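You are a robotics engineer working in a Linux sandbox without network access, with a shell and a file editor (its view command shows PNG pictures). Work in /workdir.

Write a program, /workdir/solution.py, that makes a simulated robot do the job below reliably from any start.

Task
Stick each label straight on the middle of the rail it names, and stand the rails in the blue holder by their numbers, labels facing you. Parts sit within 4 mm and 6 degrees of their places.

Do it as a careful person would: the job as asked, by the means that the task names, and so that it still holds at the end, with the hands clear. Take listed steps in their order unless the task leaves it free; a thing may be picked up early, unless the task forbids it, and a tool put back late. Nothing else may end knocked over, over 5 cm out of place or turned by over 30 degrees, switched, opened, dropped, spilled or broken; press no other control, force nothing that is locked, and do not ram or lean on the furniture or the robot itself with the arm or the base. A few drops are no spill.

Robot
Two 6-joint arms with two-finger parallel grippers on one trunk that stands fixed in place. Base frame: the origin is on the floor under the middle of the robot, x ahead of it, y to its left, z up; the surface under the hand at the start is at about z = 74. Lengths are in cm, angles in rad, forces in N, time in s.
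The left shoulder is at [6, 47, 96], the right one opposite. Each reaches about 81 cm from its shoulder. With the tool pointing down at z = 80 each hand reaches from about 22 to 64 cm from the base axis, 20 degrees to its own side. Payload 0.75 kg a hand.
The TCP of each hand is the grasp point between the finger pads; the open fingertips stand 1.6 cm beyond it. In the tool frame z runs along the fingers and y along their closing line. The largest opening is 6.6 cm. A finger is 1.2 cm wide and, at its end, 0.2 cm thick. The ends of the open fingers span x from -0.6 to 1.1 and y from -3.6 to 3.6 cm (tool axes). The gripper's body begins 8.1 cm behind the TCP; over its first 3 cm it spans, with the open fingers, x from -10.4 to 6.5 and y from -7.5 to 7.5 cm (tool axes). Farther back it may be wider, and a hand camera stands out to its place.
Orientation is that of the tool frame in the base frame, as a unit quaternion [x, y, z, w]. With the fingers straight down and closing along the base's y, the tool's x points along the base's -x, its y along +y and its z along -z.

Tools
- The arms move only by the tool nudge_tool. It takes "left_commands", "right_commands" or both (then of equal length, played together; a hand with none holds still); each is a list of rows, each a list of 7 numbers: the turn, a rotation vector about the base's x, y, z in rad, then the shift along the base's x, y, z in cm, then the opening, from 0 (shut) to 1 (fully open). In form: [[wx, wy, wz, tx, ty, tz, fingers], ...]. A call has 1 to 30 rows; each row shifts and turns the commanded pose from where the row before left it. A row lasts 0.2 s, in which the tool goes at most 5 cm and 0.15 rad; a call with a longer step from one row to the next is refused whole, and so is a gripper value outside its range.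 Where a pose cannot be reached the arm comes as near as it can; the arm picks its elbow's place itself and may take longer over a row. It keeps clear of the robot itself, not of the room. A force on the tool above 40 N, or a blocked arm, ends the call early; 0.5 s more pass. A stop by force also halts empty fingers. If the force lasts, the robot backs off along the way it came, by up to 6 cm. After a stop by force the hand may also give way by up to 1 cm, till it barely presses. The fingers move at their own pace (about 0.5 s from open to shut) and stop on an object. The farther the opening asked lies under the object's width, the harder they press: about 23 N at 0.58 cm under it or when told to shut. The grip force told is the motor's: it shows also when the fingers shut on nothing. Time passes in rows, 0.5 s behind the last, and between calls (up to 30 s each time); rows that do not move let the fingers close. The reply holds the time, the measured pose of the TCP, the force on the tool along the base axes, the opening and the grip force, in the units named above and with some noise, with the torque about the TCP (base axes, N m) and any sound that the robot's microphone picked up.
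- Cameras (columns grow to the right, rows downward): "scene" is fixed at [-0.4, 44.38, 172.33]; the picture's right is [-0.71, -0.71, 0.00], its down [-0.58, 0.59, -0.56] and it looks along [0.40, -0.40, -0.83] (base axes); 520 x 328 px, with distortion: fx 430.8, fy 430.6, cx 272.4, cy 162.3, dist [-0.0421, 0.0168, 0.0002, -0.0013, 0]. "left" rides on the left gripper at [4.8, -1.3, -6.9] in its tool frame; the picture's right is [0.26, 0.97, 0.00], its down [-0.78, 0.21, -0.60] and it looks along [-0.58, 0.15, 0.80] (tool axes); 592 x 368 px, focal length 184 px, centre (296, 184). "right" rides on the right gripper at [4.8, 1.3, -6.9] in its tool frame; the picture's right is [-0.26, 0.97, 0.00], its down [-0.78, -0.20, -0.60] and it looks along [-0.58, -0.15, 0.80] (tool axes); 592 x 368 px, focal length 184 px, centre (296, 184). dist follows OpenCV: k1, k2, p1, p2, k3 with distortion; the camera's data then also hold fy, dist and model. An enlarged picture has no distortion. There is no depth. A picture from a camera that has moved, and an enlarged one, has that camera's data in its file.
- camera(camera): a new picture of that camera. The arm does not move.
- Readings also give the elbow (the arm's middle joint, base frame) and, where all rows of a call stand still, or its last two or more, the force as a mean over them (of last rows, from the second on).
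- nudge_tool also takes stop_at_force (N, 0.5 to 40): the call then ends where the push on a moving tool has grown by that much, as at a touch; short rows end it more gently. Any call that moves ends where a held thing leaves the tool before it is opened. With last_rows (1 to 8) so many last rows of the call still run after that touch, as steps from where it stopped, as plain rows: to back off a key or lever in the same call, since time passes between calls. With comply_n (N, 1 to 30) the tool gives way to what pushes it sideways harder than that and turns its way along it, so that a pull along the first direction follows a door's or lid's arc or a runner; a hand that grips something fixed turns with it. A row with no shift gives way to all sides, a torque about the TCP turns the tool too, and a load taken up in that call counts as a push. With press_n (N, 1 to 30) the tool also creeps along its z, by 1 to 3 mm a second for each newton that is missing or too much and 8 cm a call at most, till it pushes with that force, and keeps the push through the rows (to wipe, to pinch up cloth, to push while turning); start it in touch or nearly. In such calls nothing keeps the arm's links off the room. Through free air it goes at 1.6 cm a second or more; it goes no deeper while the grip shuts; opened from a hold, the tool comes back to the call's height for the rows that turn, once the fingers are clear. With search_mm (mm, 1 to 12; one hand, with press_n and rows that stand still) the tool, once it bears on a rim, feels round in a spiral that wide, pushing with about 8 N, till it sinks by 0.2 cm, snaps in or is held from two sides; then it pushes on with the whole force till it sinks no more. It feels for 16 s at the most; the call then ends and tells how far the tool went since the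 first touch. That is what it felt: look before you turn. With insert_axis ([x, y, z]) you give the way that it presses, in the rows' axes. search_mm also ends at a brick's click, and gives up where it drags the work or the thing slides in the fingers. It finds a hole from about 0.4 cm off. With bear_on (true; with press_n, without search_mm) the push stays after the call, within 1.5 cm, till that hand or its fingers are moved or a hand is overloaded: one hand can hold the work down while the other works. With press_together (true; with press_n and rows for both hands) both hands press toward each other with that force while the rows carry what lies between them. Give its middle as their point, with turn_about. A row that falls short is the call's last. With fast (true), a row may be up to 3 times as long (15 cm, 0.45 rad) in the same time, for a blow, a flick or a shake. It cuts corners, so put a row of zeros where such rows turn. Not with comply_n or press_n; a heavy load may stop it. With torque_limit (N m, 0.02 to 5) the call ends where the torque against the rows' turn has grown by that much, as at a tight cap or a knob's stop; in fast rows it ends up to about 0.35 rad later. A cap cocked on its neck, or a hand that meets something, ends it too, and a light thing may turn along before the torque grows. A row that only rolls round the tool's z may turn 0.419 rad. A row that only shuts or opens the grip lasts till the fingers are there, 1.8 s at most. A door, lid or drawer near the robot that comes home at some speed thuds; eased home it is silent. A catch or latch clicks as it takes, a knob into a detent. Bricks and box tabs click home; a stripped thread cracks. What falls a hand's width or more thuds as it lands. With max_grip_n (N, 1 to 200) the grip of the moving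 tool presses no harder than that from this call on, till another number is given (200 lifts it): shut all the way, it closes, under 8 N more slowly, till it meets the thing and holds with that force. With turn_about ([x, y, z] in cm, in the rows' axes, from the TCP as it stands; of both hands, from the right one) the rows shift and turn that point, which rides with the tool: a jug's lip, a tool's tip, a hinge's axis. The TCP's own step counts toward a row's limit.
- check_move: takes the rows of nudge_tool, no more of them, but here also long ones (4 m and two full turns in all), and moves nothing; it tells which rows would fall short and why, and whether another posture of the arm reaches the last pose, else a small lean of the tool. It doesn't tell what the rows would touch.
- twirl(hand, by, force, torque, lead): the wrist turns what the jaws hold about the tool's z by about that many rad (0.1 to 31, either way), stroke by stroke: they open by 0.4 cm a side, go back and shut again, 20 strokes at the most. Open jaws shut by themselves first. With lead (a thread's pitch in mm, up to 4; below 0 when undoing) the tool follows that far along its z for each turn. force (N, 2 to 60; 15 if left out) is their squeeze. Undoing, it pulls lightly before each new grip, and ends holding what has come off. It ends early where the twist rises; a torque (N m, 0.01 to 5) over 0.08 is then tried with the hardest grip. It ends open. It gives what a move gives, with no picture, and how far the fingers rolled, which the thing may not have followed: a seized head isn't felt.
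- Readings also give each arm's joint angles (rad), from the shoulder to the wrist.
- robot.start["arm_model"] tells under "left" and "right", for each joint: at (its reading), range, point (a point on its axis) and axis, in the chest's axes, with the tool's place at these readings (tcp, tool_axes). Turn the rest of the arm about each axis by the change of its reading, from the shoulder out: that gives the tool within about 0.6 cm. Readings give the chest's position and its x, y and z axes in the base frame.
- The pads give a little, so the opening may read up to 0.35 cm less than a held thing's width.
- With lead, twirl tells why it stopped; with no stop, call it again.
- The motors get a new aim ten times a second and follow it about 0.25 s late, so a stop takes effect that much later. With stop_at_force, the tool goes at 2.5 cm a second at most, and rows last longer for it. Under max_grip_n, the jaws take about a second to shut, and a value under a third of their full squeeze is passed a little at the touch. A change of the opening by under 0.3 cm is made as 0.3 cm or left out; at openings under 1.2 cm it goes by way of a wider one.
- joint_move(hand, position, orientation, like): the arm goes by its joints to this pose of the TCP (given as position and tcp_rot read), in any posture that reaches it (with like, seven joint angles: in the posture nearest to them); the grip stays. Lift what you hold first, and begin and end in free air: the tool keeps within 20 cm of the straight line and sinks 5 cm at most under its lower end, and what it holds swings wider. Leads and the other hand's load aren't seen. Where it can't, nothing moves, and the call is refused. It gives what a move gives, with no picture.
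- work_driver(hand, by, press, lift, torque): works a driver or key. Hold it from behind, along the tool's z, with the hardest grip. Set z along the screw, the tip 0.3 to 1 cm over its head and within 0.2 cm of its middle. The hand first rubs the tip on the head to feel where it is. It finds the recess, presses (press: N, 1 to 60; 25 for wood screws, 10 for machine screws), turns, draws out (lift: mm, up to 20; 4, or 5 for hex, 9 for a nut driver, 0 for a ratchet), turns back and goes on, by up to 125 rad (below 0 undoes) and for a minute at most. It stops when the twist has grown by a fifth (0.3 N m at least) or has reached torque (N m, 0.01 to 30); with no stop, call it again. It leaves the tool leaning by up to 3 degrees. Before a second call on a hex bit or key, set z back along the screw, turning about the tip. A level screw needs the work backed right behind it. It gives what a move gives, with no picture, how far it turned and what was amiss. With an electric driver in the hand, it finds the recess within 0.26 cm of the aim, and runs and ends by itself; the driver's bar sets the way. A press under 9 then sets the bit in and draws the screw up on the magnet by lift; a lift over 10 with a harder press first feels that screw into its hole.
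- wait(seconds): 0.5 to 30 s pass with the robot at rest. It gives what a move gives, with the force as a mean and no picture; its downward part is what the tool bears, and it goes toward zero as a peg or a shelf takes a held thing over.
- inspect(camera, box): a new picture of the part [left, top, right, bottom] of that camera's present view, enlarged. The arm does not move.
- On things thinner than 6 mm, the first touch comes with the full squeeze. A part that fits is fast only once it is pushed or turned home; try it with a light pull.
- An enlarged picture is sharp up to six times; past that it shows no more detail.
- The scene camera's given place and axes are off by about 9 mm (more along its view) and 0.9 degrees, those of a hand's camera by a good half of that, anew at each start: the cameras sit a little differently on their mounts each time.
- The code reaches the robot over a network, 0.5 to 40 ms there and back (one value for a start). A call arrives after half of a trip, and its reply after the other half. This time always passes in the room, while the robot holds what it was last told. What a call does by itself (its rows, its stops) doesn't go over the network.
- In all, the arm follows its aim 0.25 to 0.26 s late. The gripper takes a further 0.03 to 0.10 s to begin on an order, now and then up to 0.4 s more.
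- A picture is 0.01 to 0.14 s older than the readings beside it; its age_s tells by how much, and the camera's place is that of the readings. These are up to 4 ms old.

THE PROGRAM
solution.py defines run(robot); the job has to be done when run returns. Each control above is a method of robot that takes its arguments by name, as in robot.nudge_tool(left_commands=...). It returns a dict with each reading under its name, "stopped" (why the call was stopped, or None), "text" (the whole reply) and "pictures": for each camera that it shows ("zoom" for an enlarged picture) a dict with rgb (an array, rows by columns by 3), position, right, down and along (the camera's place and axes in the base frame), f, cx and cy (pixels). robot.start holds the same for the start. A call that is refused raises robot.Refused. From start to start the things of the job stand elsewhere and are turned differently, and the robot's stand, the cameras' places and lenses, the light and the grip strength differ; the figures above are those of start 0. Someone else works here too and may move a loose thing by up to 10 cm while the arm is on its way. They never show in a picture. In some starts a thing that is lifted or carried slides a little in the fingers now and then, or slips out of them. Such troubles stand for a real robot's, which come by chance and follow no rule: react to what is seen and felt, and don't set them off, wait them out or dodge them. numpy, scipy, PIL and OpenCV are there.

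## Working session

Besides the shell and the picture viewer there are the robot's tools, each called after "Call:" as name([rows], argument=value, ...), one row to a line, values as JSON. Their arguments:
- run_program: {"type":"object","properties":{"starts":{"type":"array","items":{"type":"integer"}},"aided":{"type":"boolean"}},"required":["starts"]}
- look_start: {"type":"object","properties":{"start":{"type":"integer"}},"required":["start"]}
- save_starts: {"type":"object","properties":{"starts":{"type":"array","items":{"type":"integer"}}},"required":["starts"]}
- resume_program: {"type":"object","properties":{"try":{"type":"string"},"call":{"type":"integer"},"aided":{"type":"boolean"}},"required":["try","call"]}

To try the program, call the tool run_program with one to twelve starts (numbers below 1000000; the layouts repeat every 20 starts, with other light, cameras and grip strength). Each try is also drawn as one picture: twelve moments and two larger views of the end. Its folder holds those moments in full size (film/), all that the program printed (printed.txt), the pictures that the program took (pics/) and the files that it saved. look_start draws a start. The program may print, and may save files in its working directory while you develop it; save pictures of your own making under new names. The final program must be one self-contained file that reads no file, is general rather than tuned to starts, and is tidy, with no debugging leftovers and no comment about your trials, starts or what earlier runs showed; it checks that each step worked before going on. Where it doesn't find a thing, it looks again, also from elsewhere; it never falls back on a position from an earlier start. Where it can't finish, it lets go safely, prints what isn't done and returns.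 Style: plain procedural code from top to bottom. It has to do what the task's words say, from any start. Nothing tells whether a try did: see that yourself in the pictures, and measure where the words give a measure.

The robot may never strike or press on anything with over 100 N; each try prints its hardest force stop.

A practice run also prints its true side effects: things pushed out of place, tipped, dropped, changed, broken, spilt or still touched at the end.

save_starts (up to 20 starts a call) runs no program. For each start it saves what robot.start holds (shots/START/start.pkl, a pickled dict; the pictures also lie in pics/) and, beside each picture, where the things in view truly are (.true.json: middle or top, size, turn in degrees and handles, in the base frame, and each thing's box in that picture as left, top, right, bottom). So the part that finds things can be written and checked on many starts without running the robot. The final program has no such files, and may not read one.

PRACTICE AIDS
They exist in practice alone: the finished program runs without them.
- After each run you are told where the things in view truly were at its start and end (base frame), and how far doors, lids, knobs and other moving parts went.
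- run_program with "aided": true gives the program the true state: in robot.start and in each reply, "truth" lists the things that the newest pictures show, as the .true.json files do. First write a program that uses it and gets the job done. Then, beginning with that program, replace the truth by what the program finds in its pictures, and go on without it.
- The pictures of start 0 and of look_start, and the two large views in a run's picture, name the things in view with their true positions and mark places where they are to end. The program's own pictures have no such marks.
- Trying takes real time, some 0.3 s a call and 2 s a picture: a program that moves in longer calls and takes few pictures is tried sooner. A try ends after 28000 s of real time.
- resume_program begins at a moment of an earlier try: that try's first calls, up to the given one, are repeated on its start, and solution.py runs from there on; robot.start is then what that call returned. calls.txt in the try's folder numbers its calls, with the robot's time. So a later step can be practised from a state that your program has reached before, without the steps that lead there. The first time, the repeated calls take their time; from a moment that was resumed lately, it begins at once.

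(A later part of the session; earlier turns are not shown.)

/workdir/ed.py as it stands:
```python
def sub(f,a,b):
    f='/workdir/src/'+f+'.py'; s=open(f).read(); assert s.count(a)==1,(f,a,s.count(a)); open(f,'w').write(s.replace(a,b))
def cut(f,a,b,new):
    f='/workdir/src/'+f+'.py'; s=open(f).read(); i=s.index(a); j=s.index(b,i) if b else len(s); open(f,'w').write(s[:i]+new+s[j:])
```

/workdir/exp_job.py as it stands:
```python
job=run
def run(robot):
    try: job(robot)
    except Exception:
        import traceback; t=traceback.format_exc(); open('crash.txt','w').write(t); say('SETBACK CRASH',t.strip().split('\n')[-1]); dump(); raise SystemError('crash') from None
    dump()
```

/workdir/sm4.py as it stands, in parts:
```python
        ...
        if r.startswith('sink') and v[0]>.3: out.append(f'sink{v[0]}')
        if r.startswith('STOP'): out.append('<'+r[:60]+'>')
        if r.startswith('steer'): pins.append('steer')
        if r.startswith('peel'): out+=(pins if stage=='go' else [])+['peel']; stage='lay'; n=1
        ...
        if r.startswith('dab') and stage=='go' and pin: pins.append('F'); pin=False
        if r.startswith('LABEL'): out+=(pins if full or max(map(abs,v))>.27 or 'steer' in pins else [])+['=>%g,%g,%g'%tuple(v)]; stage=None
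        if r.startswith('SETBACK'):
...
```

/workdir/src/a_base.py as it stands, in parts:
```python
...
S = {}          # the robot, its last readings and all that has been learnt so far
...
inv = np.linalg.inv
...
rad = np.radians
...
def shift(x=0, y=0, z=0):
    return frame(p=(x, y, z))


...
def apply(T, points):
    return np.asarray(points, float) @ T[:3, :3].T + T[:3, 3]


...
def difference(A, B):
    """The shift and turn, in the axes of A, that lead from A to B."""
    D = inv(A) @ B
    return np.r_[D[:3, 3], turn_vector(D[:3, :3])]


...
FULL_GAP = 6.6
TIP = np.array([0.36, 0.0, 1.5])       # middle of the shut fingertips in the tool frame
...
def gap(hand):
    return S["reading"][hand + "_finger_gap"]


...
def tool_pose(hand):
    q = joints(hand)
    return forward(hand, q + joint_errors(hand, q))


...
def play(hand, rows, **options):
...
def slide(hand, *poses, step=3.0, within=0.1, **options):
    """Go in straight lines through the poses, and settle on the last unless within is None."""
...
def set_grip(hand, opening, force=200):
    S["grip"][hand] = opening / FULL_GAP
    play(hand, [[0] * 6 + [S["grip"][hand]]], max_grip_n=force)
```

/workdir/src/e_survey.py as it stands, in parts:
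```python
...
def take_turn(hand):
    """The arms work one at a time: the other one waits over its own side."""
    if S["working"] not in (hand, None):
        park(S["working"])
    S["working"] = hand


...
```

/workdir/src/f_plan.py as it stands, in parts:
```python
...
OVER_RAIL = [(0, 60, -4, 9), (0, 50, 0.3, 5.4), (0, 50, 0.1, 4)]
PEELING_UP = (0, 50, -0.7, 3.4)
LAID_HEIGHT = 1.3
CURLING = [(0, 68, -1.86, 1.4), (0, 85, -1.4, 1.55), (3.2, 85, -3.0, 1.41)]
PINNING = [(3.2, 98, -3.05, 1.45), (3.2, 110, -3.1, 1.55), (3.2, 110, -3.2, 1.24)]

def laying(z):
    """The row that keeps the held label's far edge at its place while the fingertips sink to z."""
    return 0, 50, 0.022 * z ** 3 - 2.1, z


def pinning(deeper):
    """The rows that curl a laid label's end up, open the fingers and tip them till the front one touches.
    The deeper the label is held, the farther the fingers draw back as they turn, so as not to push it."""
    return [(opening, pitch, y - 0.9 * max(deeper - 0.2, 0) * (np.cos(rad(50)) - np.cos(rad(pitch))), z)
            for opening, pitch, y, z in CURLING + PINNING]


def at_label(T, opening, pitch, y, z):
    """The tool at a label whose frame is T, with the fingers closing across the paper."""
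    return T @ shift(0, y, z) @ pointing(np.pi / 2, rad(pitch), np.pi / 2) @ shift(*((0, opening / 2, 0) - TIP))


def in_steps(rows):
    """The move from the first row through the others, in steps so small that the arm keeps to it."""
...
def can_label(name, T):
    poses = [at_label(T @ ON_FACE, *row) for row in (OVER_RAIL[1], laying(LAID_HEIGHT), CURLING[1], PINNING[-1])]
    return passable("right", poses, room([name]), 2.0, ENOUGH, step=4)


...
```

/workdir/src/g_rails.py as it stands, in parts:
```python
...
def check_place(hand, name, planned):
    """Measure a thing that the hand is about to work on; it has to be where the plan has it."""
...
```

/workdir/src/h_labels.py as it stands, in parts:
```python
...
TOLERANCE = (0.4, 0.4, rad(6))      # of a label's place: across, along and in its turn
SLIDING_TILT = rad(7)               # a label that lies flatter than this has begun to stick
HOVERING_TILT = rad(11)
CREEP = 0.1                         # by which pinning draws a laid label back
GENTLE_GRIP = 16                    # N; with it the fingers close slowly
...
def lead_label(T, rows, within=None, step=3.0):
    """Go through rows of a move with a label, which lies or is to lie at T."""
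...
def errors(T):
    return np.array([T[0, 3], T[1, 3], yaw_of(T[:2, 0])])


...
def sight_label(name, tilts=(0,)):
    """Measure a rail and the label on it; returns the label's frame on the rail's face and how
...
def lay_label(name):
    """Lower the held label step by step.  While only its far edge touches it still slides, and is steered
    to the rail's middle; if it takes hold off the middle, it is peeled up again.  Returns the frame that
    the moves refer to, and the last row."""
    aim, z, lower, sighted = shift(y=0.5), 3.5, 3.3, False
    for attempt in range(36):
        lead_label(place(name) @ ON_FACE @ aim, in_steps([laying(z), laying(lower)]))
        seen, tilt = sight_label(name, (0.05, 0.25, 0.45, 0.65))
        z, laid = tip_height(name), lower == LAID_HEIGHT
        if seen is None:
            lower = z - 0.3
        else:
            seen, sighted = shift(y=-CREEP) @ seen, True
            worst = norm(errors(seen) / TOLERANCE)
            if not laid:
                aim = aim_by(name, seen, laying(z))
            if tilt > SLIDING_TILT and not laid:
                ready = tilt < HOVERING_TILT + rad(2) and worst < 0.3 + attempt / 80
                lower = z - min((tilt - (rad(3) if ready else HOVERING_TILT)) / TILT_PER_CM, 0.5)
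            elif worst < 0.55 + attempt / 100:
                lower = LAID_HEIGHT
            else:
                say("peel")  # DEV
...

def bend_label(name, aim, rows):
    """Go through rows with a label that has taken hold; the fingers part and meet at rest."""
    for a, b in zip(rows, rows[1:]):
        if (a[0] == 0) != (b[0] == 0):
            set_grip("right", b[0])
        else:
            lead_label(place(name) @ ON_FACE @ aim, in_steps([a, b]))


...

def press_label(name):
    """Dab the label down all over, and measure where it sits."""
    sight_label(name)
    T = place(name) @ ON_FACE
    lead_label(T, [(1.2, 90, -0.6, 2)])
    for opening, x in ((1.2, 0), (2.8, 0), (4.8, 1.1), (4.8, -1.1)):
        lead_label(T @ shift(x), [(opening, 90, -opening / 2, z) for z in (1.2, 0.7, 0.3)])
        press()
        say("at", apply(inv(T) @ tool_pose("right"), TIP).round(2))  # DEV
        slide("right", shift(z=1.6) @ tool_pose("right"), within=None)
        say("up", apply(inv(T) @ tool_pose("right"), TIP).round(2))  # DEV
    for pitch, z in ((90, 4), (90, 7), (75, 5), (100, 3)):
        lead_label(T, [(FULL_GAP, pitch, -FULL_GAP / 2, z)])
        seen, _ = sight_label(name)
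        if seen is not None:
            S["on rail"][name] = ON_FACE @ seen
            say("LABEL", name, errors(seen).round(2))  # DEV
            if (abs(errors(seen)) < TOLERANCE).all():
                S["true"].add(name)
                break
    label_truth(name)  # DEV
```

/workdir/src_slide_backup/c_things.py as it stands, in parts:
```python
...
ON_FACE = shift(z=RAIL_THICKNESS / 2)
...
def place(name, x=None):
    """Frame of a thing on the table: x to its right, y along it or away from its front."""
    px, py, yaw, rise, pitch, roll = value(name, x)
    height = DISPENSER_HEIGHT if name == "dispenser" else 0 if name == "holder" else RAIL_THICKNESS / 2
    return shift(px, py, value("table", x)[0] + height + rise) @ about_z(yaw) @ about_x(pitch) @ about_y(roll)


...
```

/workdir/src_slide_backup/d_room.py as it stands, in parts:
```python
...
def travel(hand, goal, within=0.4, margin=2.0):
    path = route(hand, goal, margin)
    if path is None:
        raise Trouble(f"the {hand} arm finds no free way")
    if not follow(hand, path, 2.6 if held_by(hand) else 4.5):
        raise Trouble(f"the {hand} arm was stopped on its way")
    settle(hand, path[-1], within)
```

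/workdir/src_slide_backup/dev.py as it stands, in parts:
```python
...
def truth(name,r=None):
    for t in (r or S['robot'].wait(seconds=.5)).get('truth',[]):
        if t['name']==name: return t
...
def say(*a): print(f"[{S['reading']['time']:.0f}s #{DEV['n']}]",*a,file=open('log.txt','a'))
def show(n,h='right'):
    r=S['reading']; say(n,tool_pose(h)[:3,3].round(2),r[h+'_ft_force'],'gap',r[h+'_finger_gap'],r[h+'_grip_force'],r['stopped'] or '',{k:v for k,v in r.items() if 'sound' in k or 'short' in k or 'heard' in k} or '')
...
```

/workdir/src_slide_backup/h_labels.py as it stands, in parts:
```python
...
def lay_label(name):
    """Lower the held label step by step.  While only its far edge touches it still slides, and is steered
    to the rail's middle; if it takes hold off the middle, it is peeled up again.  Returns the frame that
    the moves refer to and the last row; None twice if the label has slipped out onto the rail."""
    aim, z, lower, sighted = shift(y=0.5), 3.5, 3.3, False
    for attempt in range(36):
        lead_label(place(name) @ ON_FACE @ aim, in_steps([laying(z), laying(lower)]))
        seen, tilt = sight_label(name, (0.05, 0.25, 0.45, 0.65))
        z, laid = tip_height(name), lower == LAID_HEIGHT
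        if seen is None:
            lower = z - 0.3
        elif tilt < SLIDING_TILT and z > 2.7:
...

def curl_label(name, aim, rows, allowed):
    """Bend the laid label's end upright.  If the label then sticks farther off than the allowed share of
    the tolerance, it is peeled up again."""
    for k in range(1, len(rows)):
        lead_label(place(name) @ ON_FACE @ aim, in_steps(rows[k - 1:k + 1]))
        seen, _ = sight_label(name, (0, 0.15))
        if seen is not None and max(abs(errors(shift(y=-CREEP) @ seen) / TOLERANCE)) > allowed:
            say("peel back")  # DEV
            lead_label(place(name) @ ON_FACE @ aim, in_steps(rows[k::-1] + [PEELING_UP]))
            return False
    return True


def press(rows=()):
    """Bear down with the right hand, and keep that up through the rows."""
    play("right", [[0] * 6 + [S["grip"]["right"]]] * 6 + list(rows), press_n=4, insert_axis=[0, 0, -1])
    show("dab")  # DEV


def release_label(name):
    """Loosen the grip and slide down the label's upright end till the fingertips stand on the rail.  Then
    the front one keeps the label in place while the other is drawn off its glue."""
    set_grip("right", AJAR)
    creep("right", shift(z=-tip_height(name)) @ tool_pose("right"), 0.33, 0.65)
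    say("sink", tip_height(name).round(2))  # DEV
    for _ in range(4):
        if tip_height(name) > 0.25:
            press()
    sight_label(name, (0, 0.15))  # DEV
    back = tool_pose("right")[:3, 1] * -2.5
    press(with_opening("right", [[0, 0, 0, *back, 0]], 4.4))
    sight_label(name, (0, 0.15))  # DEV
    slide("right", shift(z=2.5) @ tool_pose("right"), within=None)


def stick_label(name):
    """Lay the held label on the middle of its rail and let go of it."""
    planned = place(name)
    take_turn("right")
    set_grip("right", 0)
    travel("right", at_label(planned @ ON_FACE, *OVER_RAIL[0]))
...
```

```bash
cd /workdir && cat > e2.py <<'EOF'
from ed import *
cut('f_plan','CURLING = [','def laying','\n\n')
cut('f_plan','def pinning','def at_label','''def curled(deeper, pitch=75):
    """The row in which a laid label's end stands up from the rail.  The deeper it is held, the less of the
    end is free below the fingertips."""
    free = np.clip(1.7 - 1.35 * deeper, 0.7, 1.5)
    return 0, pitch, -1.2 - deeper - free * np.cos(rad(pitch)), free * np.sin(rad(pitch))


''')
sub('f_plan','CURLING[1], PINNING[-1])]','(0, 90, -1.4, 1.2), (0, 75, -4, 1.2))]')
cut('h_labels','def bend_label','def press_label','''def curl_label(name, aim, rows, allowed):
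    """Bend the laid label's end up.  If the label then sticks farther off than the allowed share of the
    tolerance, it is peeled up again."""
    lead_label(place(name) @ ON_FACE @ aim, in_steps(rows))
    seen, _ = sight_label(name, (0, 0.15))
    if seen is None or max(abs(errors(seen) / TOLERANCE)) < allowed:
        return True
    say("peel back")  # DEV
    lead_label(place(name) @ ON_FACE @ aim, in_steps(rows[::-1] + [PEELING_UP]))
    return False


def release_label(name):
    """Open the fingers at once: the lower one swings down and back, and so peels off the label's glue."""
    before = place(name)  # DEV
    set_grip("right", FULL_GAP)
    sight_label(name, (0, 0.15))
    say("flick", difference(before, place(name))[1].round(2), (apply(inv(place(name) @ ON_FACE) @ tool_pose("right"), TIP - (0, gap("right") / 2, 0))[1:]).round(2), label_height(name))  # DEV
    T = place(name)
    slide("right", T @ shift(y=-1.5) @ inv(T) @ tool_pose("right"), within=None)
    slide("right", shift(z=2.5) @ tool_pose("right"), within=None)


def stick_label(name):
    """Lay the held label on the middle of its rail and let go of it."""
    planned = place(name)
    take_turn("right")
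    set_grip("right", 0)
    travel("right", at_label(planned @ ON_FACE, *OVER_RAIL[0]))
    check_place("right", name, planned)
    lead_label(place(name) @ ON_FACE, OVER_RAIL[1:2], 0.15)
    check_place("right", name, place(name))
    lead_label(place(name) @ ON_FACE, OVER_RAIL[2:])
    pitch = (65, 75, 85)[(len(S["on rail"]) + int(S["robot"].start["right_position"][0] * 100)) % 3]; say("curl", pitch)  # DEV
    for allowed in (0.6, 0.65, 0.7, 0.85, np.inf):
        aim, last = lay_label(name)
        if aim is None or curl_label(name, aim, [last, curled(aim[1, 3], pitch)], allowed):
            break
    S["label in hand"], S["on rail"][name] = None, ON_FACE
    release_label(name)


def press(rows=()):
    """Bear down with the right hand, and keep that up through the rows."""
    play("right", [[0] * 6 + [S["grip"]["right"]]] * 6 + list(rows), press_n=4, insert_axis=[0, 0, -1])
    show("dab")  # DEV


''')
sub('h_labels','''            lower = z - 0.3
        else:
''','''            lower = z - 0.3
        elif tilt < SLIDING_TILT and z > 2.7:
            return None, None
        else:
''')
sub('h_labels','''the moves refer to, and the last row."""''','''the moves refer to and the last row; None twice if the label has slipped out onto the rail."""''')
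sub('h_labels','CREEP = 0.1 ','CREEP = 0.0 ')
EOF
python3 e2.py; cat >> src/dev.py <<'EOF'
def label_height(name):
    t=truth(name+' rail label'); return round(t['foot_top_z'][1]-75.8,1) if t else -1
EOF
python3 - <<'EOF'
s=open('/workdir/sm4.py').read()
s=s.replace("        if r.startswith('steer')","        if r.startswith('curl'): out.append('p'+r[5:])\n        if r.startswith('flick'): pins.append('(r%.1f y%.1f z%.1f h%.1f)'%tuple(v))\n        if r.startswith('steer')")
s=s.replace("out+=(pins if full or max(map(abs,v))>.27 or 'steer' in pins else [])+['=>%g,%g,%g'%tuple(v)]; stage=None","out+=(pins if full or max(map(abs,v))>.27 or 'steer' in pins else [])+['=>%g,%g,%g'%tuple(v)]; stage=None; pins=[]")
s=s.replace("out.append('<'+r[:60]+'>')","out.append('<left tool>' if 'left the tool' in r else '<'+r[:60]+'>')")
open('/workdir/sm4.py','w').write(s)
EOF
cp exp_job.py exp.py; bash mk.sh
```

```text
(no output)
```

Call:
run_program(starts=[194,198,200,202,207,209,192,197], aided=true)

```text
start 194: the program ran to its end; ended at 1097 s after 916 calls; force stops 0; side effects: none; picture: runs/114_start194/film.png
truly, at the start (base frame, cm): walnut rail middle [44.1, 8.3, 74.9], turned -80.0 degrees; walnut rail label middle [39.3, -44.9, 81.6], turned -71.0 degrees; white rail middle [42.2, 33.6, 74.9], turned -24.0 degrees; white rail label middle [35.5, -33.5, 81.6], turned -71.0 degrees; oak rail middle [43.0, 17.5, 74.9], turned -90.0 degrees; oak rail label middle [41.3, -50.6, 81.6], turned -71.0 degrees; grey rail middle [39.6, -8.6, 74.9], turned -134.0 degrees; grey rail label middle [37.4, -39.2, 81.6], turned -71.0 degrees; part label dispenser middle [42.3, -40.7, 77.7], turned -71.0 degrees; labelling leaflet middle [74.5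, -14.4, 87.3], turned -108.0 degrees
truly, at the end (base frame, cm): walnut rail middle [52.0, -2.2, 86.8], turned -90.0 degrees; walnut rail label middle [51.1, -2.2, 86.8], turned -90.0 degrees; white rail middle [52.0, -9.5, 85.3], turned 90.0 degrees; white rail label middle [51.1, -9.5, 85.2], turned -90.0 degrees; oak rail middle [52.0, -16.7, 83.8], turned 90.0 degrees; oak rail label middle [51.1, -16.7, 83.8], turned -90.0 degrees; grey rail middle [52.0, -23.9, 82.3], turned -90.0 degrees; grey rail label middle [51.1, -23.9, 82.3], turned -90.0 degrees; part label dispenser middle [42.3, -40.7, 77.7], turned -71.0 degrees

start 198: the program ran to its end; ended at 748 s after 660 calls; force stops 0; side effects: none; picture: runs/114_start198/film.png
truly, at the start (base frame, cm): walnut rail middle [36.2, -4.8, 74.9], turned 113.0 degrees; walnut rail label middle [43.7, -56.1, 81.6], turned -97.0 degrees; white rail middle [47.0, 19.1, 74.9], turned -73.0 degrees; white rail label middle [45.2, -44.2, 81.6], turned -97.0 degrees; oak rail middle [37.7, 7.7, 74.9], turned -89.0 degrees; oak rail label middle [43.0, -62.0, 81.6], turned -97.0 degrees; grey rail middle [31.3, -24.4, 74.9], turned 103.0 degrees; grey rail label middle [44.5, -50.1, 81.6], turned -97.0 degrees; labelling leaflet middle [71.3, -15.7, 87.3], turned -99.0 degrees; part label dispenser middle [48.2, -53.6, 77.7], turned -97.0 degrees
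truly, at the end (base frame, cm): walnut rail middle [46.9, -12.1, 86.8], turned 90.0 degrees; walnut rail label middle [46.0, -12.1, 86.9], turned -90.0 degrees; white rail middle [47.0, -19.4, 85.3], turned -90.0 degrees; white rail label middle [46.0, -19.5, 85.0], turned -90.0 degrees; oak rail middle [31.8, -24.2, 74.9], turned -179.0 degrees; oak rail label middle [44.8, -62.3, 81.6], turned -98.0 degrees; grey rail middle [47.0, -33.8, 82.3], turned 90.0 degrees; grey rail label middle [46.1, -33.8, 82.4], turned -90.0 degrees; part label dispenser middle [48.2, -53.6, 77.7], turned -97.0 degrees
Not done: the oak rail has no label.
Not done: the oak rail is not in the holder.

start 200: the program ran to its end; ended at 1086 s after 919 calls; force stops 0; side effects: none; picture: runs/114_start200/film.png
truly, at the start (base frame, cm): walnut rail middle [40.4, 14.3, 74.9], turned -94.0 degrees; walnut rail label middle [30.7, -40.0, 81.6], turned -115.0 degrees; white rail middle [49.1, 38.4, 74.9], turned -83.0 degrees; white rail label middle [35.8, -29.1, 81.6], turned -115.0 degrees; oak rail middle [37.3, 25.0, 74.9], turned -81.0 degrees; oak rail label middle [28.2, -45.5, 81.6], turned -115.0 degrees; grey rail middle [33.8, -11.0, 74.9], turned -5.0 degrees; grey rail label middle [33.2, -34.6, 81.6], turned -115.0 degrees; ribbon box middle [75.0, 34.0, 76.5], turned -100.0 degrees; part label dispenser middle [35.8, -39.0, 77.7], turned -115.0 degrees; labelling leaflet middle [67.5, -6.7, 87.3], turned -85.0 degrees
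truly, at the end (base frame, cm): walnut rail middle [42.1, 2.8, 86.8], turned -90.0 degrees; walnut rail label middle [41.2, 2.7, 86.9], turned -90.0 degrees; white rail middle [41.9, -4.3, 85.3], turned 90.0 degrees; white rail label middle [41.0, -4.4, 85.5], turned 90.0 degrees; oak rail middle [42.0, -11.7, 83.8], turned 90.0 degrees; oak rail label middle [41.0, -11.6, 83.9], turned -90.0 degrees; grey rail middle [42.0, -18.9, 82.3], turned 90.0 degrees; grey rail label middle [41.1, -18.6, 84.9], turned 89.0 degrees; part label dispenser middle [35.7, -39.0, 77.7], turned -115.0 degrees
Not done: the label was not seen true on the middle of the grey rail.
Not done: the label was not seen true on the middle of the white rail.

start 202: the program ran to its end; ended at 829 s after 740 calls; force stops 0; side effects: none; picture: runs/114_start202/film.png
truly, at the start (base frame, cm): walnut rail middle [41.0, -0.6, 74.9], turned 93.0 degrees; walnut rail label middle [46.7, -60.6, 81.6], turned -82.0 degrees; white rail middle [43.7, 20.8, 74.9], turned -125.0 degrees; white rail label middle [45.0, -48.8, 81.6], turned -82.0 degrees; oak rail middle [36.8, 8.1, 74.9], turned -89.0 degrees; oak rail label middle [47.5, -66.6, 81.6], turned -82.0 degrees; grey rail middle [29.0, -24.1, 74.9], turned -93.0 degrees; grey rail label middle [45.8, -54.7, 81.6], turned -82.0 degrees; labelling leaflet middle [71.9, -30.6, 87.3], turned -88.0 degrees
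truly, at the end (base frame, cm): walnut rail middle [47.0, -12.3, 86.8], turned 90.0 degrees; walnut rail label middle [46.1, -12.2, 86.7], turned -90.0 degrees; white rail middle [47.0, -19.5, 85.3], turned 90.0 degrees; white rail label middle [46.1, -19.5, 85.3], turned -90.0 degrees; oak rail middle [47.0, -26.7, 83.8], turned -90.0 degrees; grey rail middle [47.0, -33.8, 82.3], turned -90.0 degrees; grey rail label middle [46.1, -34.0, 83.4], turned -90.0 degrees; part label dispenser middle [50.3, -57.1, 77.7], turned -82.0 degrees
Not done: the label was not seen true on the middle of the grey rail.

start 207: the program ran to its end; ended at 901 s after 817 calls; force stops 0; side effects: none; picture: runs/114_start207/film.png
truly, at the start (base frame, cm): walnut rail middle [42.7, -1.4, 74.9], turned -82.0 degrees; walnut rail label middle [47.3, -62.8, 81.6], turned -87.0 degrees; white rail middle [39.6, 23.9, 74.9], turned 5.0 degrees; white rail label middle [46.7, -50.8, 81.6], turned -87.0 degrees; oak rail middle [43.0, 7.5, 74.9], turned -90.0 degrees; oak rail label middle [47.6, -68.8, 81.6], turned -87.0 degrees; grey rail middle [32.5, -22.0, 74.9], turned 27.0 degrees; grey rail label middle [47.0, -56.8, 81.6], turned -87.0 degrees
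truly, at the end (base frame, cm): walnut rail middle [51.9, -12.3, 86.8], turned -90.0 degrees; walnut rail label middle [51.0, -12.2, 87.8], turned -90.0 degrees; white rail middle [51.9, -19.5, 85.3], turned 90.0 degrees; white rail label middle [51.0, -19.5, 85.2], turned -90.0 degrees; oak rail middle [52.0, -26.7, 83.8], turned -90.0 degrees; oak rail label middle [51.0, -26.6, 83.7], turned -90.0 degrees; grey rail middle [52.0, -33.9, 82.3], turned 90.0 degrees; grey rail label middle [51.0, -34.2, 83.1], turned -90.0 degrees; part label dispenser middle [51.2, -59.6, 77.7], turned -87.0 degrees
Not done: the label was not seen true on the middle of the grey rail.
Not done: the label was not seen true on the middle of the walnut rail.

start 209: the program ran to its end; ended at 937 s after 853 calls; force stops 0; side effects: none; picture: runs/114_start209/film.png
truly, at the start (base frame, cm): walnut rail middle [35.6, -5.7, 74.9], turned -87.0 degrees; walnut rail label middle [26.9, -59.0, 81.6], turned -107.0 degrees; white rail middle [47.4, 16.5, 74.9], turned 110.0 degrees; white rail label middle [30.4, -47.5, 81.6], turned -107.0 degrees; oak rail middle [31.7, 4.2, 74.9], turned -79.0 degrees; oak rail label middle [25.1, -64.7, 81.6], turned -107.0 degrees; grey rail middle [27.6, -31.6, 74.9], turned -37.0 degrees; grey rail label middle [28.6, -53.3, 81.6], turned -107.0 degrees; labelling leaflet middle [69.0, -22.5, 87.3], turned -94.0 degrees; part label dispenser middle [31.7, -57.3, 77.7], turned -107.0 degrees
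truly, at the end (base frame, cm): walnut rail middle [42.1, -17.3, 86.8], turned 90.0 degrees; walnut rail label middle [41.1, -17.0, 80.6], turned 90.0 degrees; white rail middle [41.9, -24.5, 85.3], turned 90.0 degrees; white rail label middle [41.0, -24.5, 85.2], turned -90.0 degrees; oak rail middle [42.0, -31.7, 83.8], turned -90.0 degrees; oak rail label middle [41.1, -31.7, 83.8], turned -90.0 degrees; grey rail middle [42.0, -38.7, 82.3], turned -90.0 degrees; grey rail label middle [41.0, -38.8, 82.4], turned -90.0 degrees; part label dispenser middle [31.7, -57.3, 77.7], turned -107.0 degrees
Not done: the label was not seen true on the middle of the walnut rail.

start 192: the program ran to its end; ended at 1022 s after 911 calls; force stops 0; side effects: none; picture: runs/114_start192/film.png
truly, at the start (base frame, cm): walnut rail middle [32.8, 8.7, 74.9], turned -90.0 degrees; walnut rail label middle [45.3, -49.6, 81.6], turned -104.0 degrees; white rail middle [32.9, 30.7, 74.9], turned -104.0 degrees; white rail label middle [48.3, -38.0, 81.6], turned -104.0 degrees; oak rail middle [40.4, 16.8, 74.9], turned -93.0 degrees; oak rail label middle [43.8, -55.4, 81.6], turned -104.0 degrees; grey rail middle [26.6, -9.0, 74.9], turned 176.0 degrees; grey rail label middle [46.8, -43.8, 81.6], turned -104.0 degrees; labelling leaflet middle [70.6, -9.1, 87.3], turned -107.0 degrees; ribbon box middle [80.0, 29.0, 76.5], turned -100.0 degrees
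truly, at the end (base frame, cm): walnut rail middle [47.0, -2.3, 86.8], turned 90.0 degrees; walnut rail label middle [46.1, -2.3, 86.6], turned -90.0 degrees; white rail middle [46.9, -9.4, 85.3], turned 90.0 degrees; white rail label middle [46.0, -9.5, 85.4], turned -90.0 degrees; oak rail middle [47.0, -16.7, 83.8], turned 90.0 degrees; oak rail label middle [46.1, -16.7, 83.7], turned -90.0 degrees; grey rail middle [47.0, -23.7, 82.3], turned -90.0 degrees; grey rail label middle [46.0, -23.8, 82.2], turned -90.0 degrees; part label dispenser middle [50.1, -47.7, 77.7], turned -104.0 degrees

start 197: the program ran to its end; ended at 834 s after 729 calls; force stops 0; side effects: none; picture: runs/114_start197/film.png
truly, at the start (base frame, cm): walnut rail middle [44.0, -0.3, 74.9], turned -93.0 degrees; walnut rail label middle [43.3, -61.5, 81.6], turned -107.0 degrees; white rail middle [48.3, 25.1, 74.9], turned 67.0 degrees; white rail label middle [46.9, -50.1, 81.6], turned -107.0 degrees; oak rail middle [37.7, 7.9, 74.9], turned -87.0 degrees; oak rail label middle [41.6, -67.3, 81.6], turned -107.0 degrees; grey rail middle [34.4, -21.7, 74.9], turned 1.0 degrees; grey rail label middle [45.1, -55.8, 81.6], turned -107.0 degrees; labelling leaflet middle [68.9, -11.1, 87.3], turned -88.0 degrees
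truly, at the end (base frame, cm): walnut rail middle [46.9, -12.3, 86.8], turned -90.0 degrees; walnut rail label middle [46.0, -12.4, 86.8], turned -90.0 degrees; white rail middle [46.9, -19.4, 85.3], turned -90.0 degrees; white rail label middle [46.0, -19.4, 85.9], turned -90.0 degrees; oak rail middle [46.9, -26.6, 83.8], turned -90.0 degrees; oak rail label middle [46.0, -26.6, 84.0], turned -90.0 degrees; grey rail middle [47.0, -33.9, 82.3], turned 90.0 degrees; grey rail label middle [46.1, -33.9, 82.2], turned -90.0 degrees; part label dispenser middle [48.2, -59.9, 77.7], turned -107.0 degrees
Not done: the label was not seen true on the middle of the white rail.
```

```bash
cd /workdir && python3 sm4.py 114 -f | cut -c1-200
```

```text
114_192 ND0 cR 
  #28 gre65 d0.5 p65 peel peel #50 <right arm can't reach> cL #51 <grey is not where it was> cL p65 a0.0 |10 -2 -163 (r0.0 y-4.8 z0.1 h0.1) -13 F -7 =>-0,-0.07,-0.01 *r0.5 cL 
  #83 oak70 d0.6 p75 a0.2 |-12 -5 -11 (r-1.1 y-3.4 z0.3 h0.1) 4 F -13 =>-0.07,-0.13,-0.01 *r1 cL 
  #112 whi65 d0.8 p85 a0.3 |15 10 5 (r-0.5 y-3.8 z0.8 h0.1) 15 F 5 =>0.13,0.05,-0 *r1 cL 
  #143 wal70 d0.8 p65 a0.3 |-6 -10 -20 (r-0.6 y-4.1 z0.1 h0.1) 1 F -24 =>0.02,-0.24,0.01 cR *r1
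114_194 ND0 cR 
  #28 gre70 d0.9 p85 peel a0.2 |6 4 2 (r-0.5 y-3.9 z1.2 h0.1) 5 F 3 =>0.02,0.03,-0 *r0 cL <left tool> #62 <left arm was stopped with oak rail> cL #65 <oak is not where it was> cL #69 <oak rail is not 
  #75 whi70 d0.9 p65 a0.1 |2 -5 -16 (r-1.5 y-3.0 z-0.0 h0.6) -11 F -13 =>-0.06,-0.13,0 *r0 cL 
  #105 wal65 d0.9 p75 a0.2 |-10 -4 -8 (r-0.7 y-4.0 z0.5 h0.1) -3 F -8 =>-0.01,-0.08,0 *l1 cL 
  #137 oak65 d0.9 p85 a0.3 |6 7 -6 (r-0.6 y-3.8 z1.0 h0.1) -3 F -5 =>-0.04,-0.05,-0.01 *r0 <left tool> #154 <right arm was stopped with oak rail> *r0
114_197 ND1 
  #23 gre65 d0.7 p65 a0.2 |-3 -8 -93 (r-0.7 y-4.0 z-0.0 h0.1) -60 F -10 =>-0.03,-0.1,0.01 *r1 cR <left tool> #52 <oak rail is not in fingers> 
  #53 oak65 d0.6 p75 a0.3 |-11 -13 20 (r-0.7 y-4.1 z0.6 h0.1) 22 F 20 =>-0.08,0.2,0.02 *r0.5 cL 
  #82 whi65 d0.5 p85 a0.2 |2 0 56 (r-0.6 y-3.9 z1.2 h0.1) 59 F 58 =>0.03,0.58,-0.04 =>0.02,0.58,-0.04 =>0.03,0.58,-0.05 =>0.04,0.6,-0.04 *r0 cR 
  #118 wal70 d0.5 p65 a0.2 |1 1 -14 (r-0.9 y-3.7 z0.1 h0.1) 0 F -4 =>0.08,-0.04,0.01 *r1
114_198 ND2 cR 
  #28 gre70 d1.0 p65 a0.5 |2 -0 -164 (r0.0 y-4.5 z-0.0 h0.5) 1 F 6 =>-0.08,0.06,0 *r0 cR 
  #58 oak65 d-6.0 #61 <oak label stayed on dispenser> #61 <oak label doesn't stand out from dispens> cL cR 
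  #71 whi70 d0.7 p75 a0.3 |-3 -19 -28 (r-0.7 y-4.0 z0.4 h0.1) -24 F -30 =>0.03,-0.3,0 *r0.5 cR 
  #100 wal70 d0.5 #104 <walnut is not where it was> p85 a0.3 |-9 -17 7 (r-0.4 y-4.1 z1.1 h0.1) 10 F 10 =>-0.02,0.1,0 *r0 #125 <oak label doesn't stand out from dispens>
114_200 ND2 cR 
  #28 gre75 d1.1 p85 a0.7 *r1 #54 <grey is not where it was> *r1 cL #66 <oak is not where it was> cL 
  #71 oak75 d0.6 p65 a0.1 |9 12 5 (r-1.7 y-2.7 z0.1 h0.7) 12 F 6 =>-0.02,0.06,-0.01 cR *r1 <left tool> #94 <right arm was stopped with oak rail> *r1 cL 
  #110 whi55 d0.5 p75 peel a0.1 cL *l0 cL 
  #151 wal75 d1.0 p85 a0.5 |1 -0 4 (r-0.7 y-3.8 z0.7 h0.1) 8 F 5 =>0.09,0.05,0.02 cR *l1
114_202 ND1 cR 
  #28 gre65 d0.5 p85 a0.2 |11 7 106 (r-0.6 y-3.8 z1.1 h0.1) 110 F 108 =>0.16,1.08,-0.03 =>0.15,1.08,-0.04 =>0.18,1.06,-0.03 =>0.15,1.09,-0.03 *r0.5 cR 
  #61 oak65 d0.5 p65 a0.3 |-12 -8 -15 (r-1.5 y-3.1 z0.1 h0.4) -1 F -12 =>-0.06,-0.12,-0 *r1 cL 
  #91 whi70 d0.5 p75 a0.1 |3 -1 -4 (r-0.4 y-4.2 z0.6 h0.1) -0 F -4 =>0.02,-0.04,0 *r0.5 cR 
  #120 wal65 loose d1.2 p85 a0.8 |-2 -6 -172 (r-0.1 y-4.4 z0.5 h1.6) -164 F -11 =>-0.05,-0.11,-0.01 *r1
114_207 ND2 
  #23 gre65 d0.4 p85 a0.1 |7 -3 74 (r-0.6 y-3.9 z1.1 h0.1) 77 F 77 =>0.25,0.77,-0.01 =>0.24,0.77,-0.02 =>0.23,0.76,-0.02 #41 <right arm can't reach> *r0 cL cR 
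  #63 oak65 d0.5 p65 a0.1 |9 7 peel a0.0 |-6 -7 -8 (r-0.3 y-4.5 z0.1 h0.1) -8 F -13 =>-0.16,-0.13,0 *r1 cL 
  #99 whi70 d0.6 p75 a0.2 |-9 -10 -13 (r-0.6 y-4.1 z0.5 h0.1) -11 F -13 =>0.01,-0.13,0.01 *r0 cR 
  #129 wal65 loose d1.3 p85 a0.7 |7 8 97 (r-0.8 y-3.6 z0.7 h0.1) 101 F 101 =>-0.09,1.01,-0.01 =>-0.12,1,-0.01 =>-0.12,1.01,-0.01 =>-0.11,1.02,-0 *r1
114_209 ND1 cR 
  #28 gre75 d0.5 p65 a0.2 |15 12 15 (r-0.8 y-3.7 z0.0 h0.1) 15 F 11 =>0.03,0.11,-0 *r1 cR 
  #58 oak65 d0.8 p75 a0.1 |3 1 -1 (r-0.7 y-3.9 z0.8 h0.2) 6 F -1 =>0,-0.01,-0.01 *r1 cL cR 
  #104 whi65 d0.7 p85 a0.3 |10 -10 -63? (r0.0 y-4.5 z1.2 h2.0) -5 F -10 =>-0.01,-0.1,-0 cR *r0.5 cR 
  #140 wal70 d0.6 p65 a0.2 cR *r0
```

```bash
cd /workdir && ls && wc -l src/*.py && diff -r src src_pinning_backup | head -400
```

```text
__pycache__
an1.py
an10.py
an11.py
an12.py
an13.py
an14.py
an15.py
an16.py
an17.py
an18.py
an19.py
an2.py
an20.py
an21.py
an22.py
an23.py
an24.py
an25.py
an26.py
an27.py
an28.py
an29.py
an3.py
an30.py
an31.py
an32.py
an33.py
an34.py
an35.py
an36.py
an37.py
an38.py
an4.py
an40.py
an41.py
an42.py
an43.py
an44.py
an45.py
an5.py
an50.py
an51.py
an52.py
an53.py
an54.py
an6.py
an7.py
an8.py
an9.py
cal17.pkl
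callat.sh
crop.py
e1.py
e2.py
ed.py
exp.py
exp_b.py
exp_job.py
exp_pick.py
exp_pin.py
exp_rel.py
fing.pkl
fitfk.py
last.sh
lg.sh
lg2.sh
lib0.py
log.txt
mk.sh
mont.py
obs.pkl
off.py
pics
pl1.py
py.sh
runs
shots
sm.py
sm2.py
sm3.py
sm4.py
sm5.py
sm6.py
solution.py
sp.py
src
src_old
src_old2
src_old3
src_old4
src_old5
src_old6
src_pinning_backup
src_slide_backup
src_two
start0
tools_montage.py
v
vis0.py
zm.py
  325 src/a_base.py
  201 src/b_see.py
  302 src/c_things.py
  143 src/d_room.py
   81 src/dev.py
  205 src/e_survey.py
  231 src/f_plan.py
  193 src/g_rails.py
  267 src/h_labels.py
  109 src/i_job.py
 2057 total
diff -r src/a_base.py src_pinning_backup/a_base.py
8c8
< from itertools import cycle, islice, permutations, product
---
> from itertools import islice, permutations, product
122,123c122
<     """Joint angles with the elbow up and the wrist bent down; None where the arm is too short.
<     It is never quite stretched, or the elbow might snap through."""
---
>     """Joint angles with the elbow up and the wrist bent down; None where the arm is too short."""
125c124,125
<     if not 2 < norm(wrist) < UPPER_ARM + FOREARM + 1:
---
>     d = norm(wrist)
>     if not 2 < d < UPPER_ARM + FOREARM - 0.01:
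127c127
<     waist, lean, d = yaw_of(wrist), np.arccos(unit(wrist)[2]), min(norm(wrist), UPPER_ARM + FOREARM - 1.1)
---
>     waist, lean = yaw_of(wrist), np.arccos(wrist[2] / d)
diff -r src/b_see.py src_pinning_backup/b_see.py
196,197c196
<     found = [search_edges(view, fingers_model(view["gap"]), shift(*off) @ expected, H @ S["P"] @ H.T, None)["pose"]
<              for view, off in zip(cycle(views), product((0, -0.6, 0.6), (0, -0.6, 0.6), (0, -1.2, 1.2)))]
---
>     found = [search_edges(view, fingers_model(view["gap"]), expected, H @ S["P"] @ H.T, None)["pose"] for view in views]
diff -r src/dev.py src_pinning_backup/dev.py
80,81d79
< def label_height(name):
<     t=truth(name+' rail label'); return round(t['foot_top_z'][1]-75.8,1) if t else -1
diff -r src/e_survey.py src_pinning_backup/e_survey.py
99,104d98
< def doubt(name):
<     """Allow for a thing having shifted a little, or for the arm erring otherwise in a new posture."""
<     i = S["index"][name]
<     S["P"][i, i] += np.diag(np.square((0.5, 0.5, 0.04, *np.multiply((0.2, 0.02, 0.02), leans(name)))))
< 
< 
106,108c100,102
<     """Measure a thing afresh; True if the picture fixes its place well."""
<     hand = view["hand"]
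<     doubt(name)
---
>     """Measure a thing afresh, which may have shifted a little; True if the picture fixes its place well."""
>     hand, i = view["hand"], S["index"][name]
>     S["P"][i, i] += np.diag(np.square((0.5, 0.5, 0.04, *np.multiply((0.2, 0.02, 0.02), leans(name)))))
diff -r src/f_plan.py src_pinning_backup/f_plan.py
15a16,17
> PINNING = [(0, 68, -1.86, 1.4), (0, 85, -1.4, 1.6), (1.25, 85, -2.02, 1.55), (2.0, 95, -1.7, 1.55),
>            (3.2, 102, -1.65, 1.5), (3.2, 110, -1.63, 1.64), (3.2, 110, -1.78, 1.24)]
23,27c25,29
< def curled(deeper, pitch=75):
<     """The row in which a laid label's end stands up from the rail.  The deeper it is held, the less of the
<     end is free below the fingertips."""
<     free = np.clip(1.7 - 1.35 * deeper, 0.7, 1.5)
<     return 0, pitch, -1.2 - deeper - free * np.cos(rad(pitch)), free * np.sin(rad(pitch))
---
> def pinning(deeper):
>     """The rows that curl a laid label's end up and open the fingers over it, till the front one touches.
>     The deeper the label is held, the farther the fingers draw back as they turn, so as not to push it."""
>     return [(opening, pitch, y - 0.9 * max(deeper - 0.2, 0) * (np.cos(rad(50)) - np.cos(rad(pitch))), z)
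>             for opening, pitch, y, z in PINNING]
75c77
<     poses = [at_label(T @ ON_FACE, *row) for row in (OVER_RAIL[1], laying(LAID_HEIGHT), (0, 90, -1.4, 1.2), (0, 75, -4, 1.2))]
---
>     poses = [at_label(T @ ON_FACE, *row) for row in (OVER_RAIL[1], laying(LAID_HEIGHT), PINNING[1], PINNING[-1])]
161,164d162
< def empty_hands():
<     return ("left",) if S["label in hand"] else HANDS
< 
< 
168,170c166,169
<     for least, k, hand in product((0.85, 0.2), range(len(CARRY_GRASPS)), empty_hands()):
<         if (hand, k) not in found and (poses := lifting(name, T, hand, CARRY_GRASPS[k], obstacles, least)):
<             found[hand, k] = poses
---
>     for least, k, hand in product((0.85, 0.2), range(len(CARRY_GRASPS)), HANDS):
>         if (hand, k) not in found and not (hand == "right" and S["label in hand"]):
>             if poses := lifting(name, T, hand, CARRY_GRASPS[k], obstacles, least):
>                 found[hand, k] = poses
226c225
<                                                          range(0, 360, 90), empty_hands()):
---
>                                                          range(0, 360, 90), HANDS):
diff -r src/g_rails.py src_pinning_backup/g_rails.py
144,147c144
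<     seen = refine(mask_held(view, name), "holder")
<     if not seen:
<         doubt("holder")
<         seen = refine(mask_held(look(hand), name), "holder")
---
>     seen = refine(mask_held(view, name), "holder") or refine(mask_held(look(hand), name), "holder")
185d181
<     doubt("holder")
diff -r src/h_labels.py src_pinning_backup/h_labels.py
8c8
< CREEP = 0.0                         # by which pinning draws a laid label back
---
> CREEP = 0.1                         # by which pinning draws a laid label back
158,161d157
< def tip_height(name):
<     return apply(inv(place(name) @ ON_FACE) @ tool_pose("right"), TIP)[2]
< 
< 
165c161
<     the moves refer to and the last row; None twice if the label has slipped out onto the rail."""
---
>     the moves refer to, and the last row."""
170c166
<         z, laid = tip_height(name), lower == LAID_HEIGHT
---
>         z, laid = apply(inv(place(name) @ ON_FACE) @ tool_pose("right"), TIP)[2], lower == LAID_HEIGHT
173,174d168
<         elif tilt < SLIDING_TILT and z > 2.7:
<             return None, None
199,208c193,199
< def curl_label(name, aim, rows, allowed):
<     """Bend the laid label's end up.  If the label then sticks farther off than the allowed share of the
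<     tolerance, it is peeled up again."""
<     lead_label(place(name) @ ON_FACE @ aim, in_steps(rows))
<     seen, _ = sight_label(name, (0, 0.15))
<     if seen is None or max(abs(errors(seen) / TOLERANCE)) < allowed:
<         return True
<     say("peel back")  # DEV
<     lead_label(place(name) @ ON_FACE @ aim, in_steps(rows[::-1] + [PEELING_UP]))
<     return False
---
> def bend_label(name, aim, rows):
>     """Go through rows with a label that has taken hold; the fingers part and meet at rest."""
>     for a, b in zip(rows, rows[1:]):
>         if (a[0] == 0) != (b[0] == 0):
>             set_grip("right", b[0])
>         else:
>             lead_label(place(name) @ ON_FACE @ aim, in_steps([a, b]))
211,219c202,225
< def release_label(name):
<     """Open the fingers at once: the lower one swings down and back, and so peels off the label's glue."""
<     before = place(name)  # DEV
<     set_grip("right", FULL_GAP)
<     sight_label(name, (0, 0.15))
<     say("flick", difference(before, place(name))[1].round(2), (apply(inv(place(name) @ ON_FACE) @ tool_pose("right"), TIP - (0, gap("right") / 2, 0))[1:]).round(2), label_height(name))  # DEV
<     T = place(name)
<     slide("right", T @ shift(y=-1.5) @ inv(T) @ tool_pose("right"), within=None)
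<     slide("right", shift(z=2.5) @ tool_pose("right"), within=None)
---
> def pin_label(name, aim, rows, allowed):
>     """Curl the laid label's end up and bring the front finger down on it.  If it springs loose it is steered
>     back; if it sticks farther off than the allowed share of the tolerance, it is peeled up again."""
>     for k in range(1, len(rows)):
>         bend_label(name, aim, rows[k - 1:k + 1])
>         for _ in range(6):
>             seen, tilt = sight_label(name, (0, 0.15))
>             worst = 0 if seen is None else max(abs(errors(seen) / TOLERANCE))
>             if worst < 0.4 or tilt < SLIDING_TILT:
>                 break
>             say("steer")  # DEV
>             aim = aim_by(name, seen, rows[k])
>             creep("right", at_label(place(name) @ ON_FACE @ aim, *rows[k]))
>         if worst > allowed + 0.1 * (rows[k][0] > 0):
>             say("peel back")  # DEV
>             bend_label(name, aim, rows[k::-1] + [PEELING_UP])
>             return False
>     return True
> 
> 
> def press(rows=()):
>     """Bear down with the right hand, and keep that up through the rows."""
>     play("right", [[0] * 6 + [S["grip"]["right"]]] * 6 + list(rows), press_n=4, insert_axis=[0, 0, -1])
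>     show("dab")  # DEV
223c229
<     """Lay the held label on the middle of its rail and let go of it."""
---
>     """Lay the held label on its rail, pin it with the front finger and draw the other one off its glue."""
232,233c238
<     pitch = (65, 75, 85)[(len(S["on rail"]) + int(S["robot"].start["right_position"][0] * 100)) % 3]; say("curl", pitch)  # DEV
<     for allowed in (0.6, 0.65, 0.7, 0.85, np.inf):
---
>     for allowed in (0.65, 0.7, 0.75, 0.85, np.inf):
235c240
<         if aim is None or curl_label(name, aim, [last, curled(aim[1, 3], pitch)], allowed):
---
>         if pin_label(name, aim, [last, *pinning(aim[1, 3])], allowed):
238,244c243,246
<     release_label(name)
< 
< 
< def press(rows=()):
<     """Bear down with the right hand, and keep that up through the rows."""
<     play("right", [[0] * 6 + [S["grip"]["right"]]] * 6 + list(rows), press_n=4, insert_axis=[0, 0, -1])
<     show("dab")  # DEV
---
>     back = tool_pose("right")[:3, 1] * (PINNING[-1][0] - 6.4) / 2
>     press(with_opening("right", [[0, 0, 0, *back, 0]], 6.4))
>     sight_label(name, (0, 0.15))  # DEV
>     slide("right", shift(z=2.5) @ tool_pose("right"), within=None)
263d264
<             say("LABEL", name, errors(seen).round(2))  # DEV
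266c267,268
<                 break
---
>             say("LABEL", name, errors(seen).round(2))  # DEV
>             break
```

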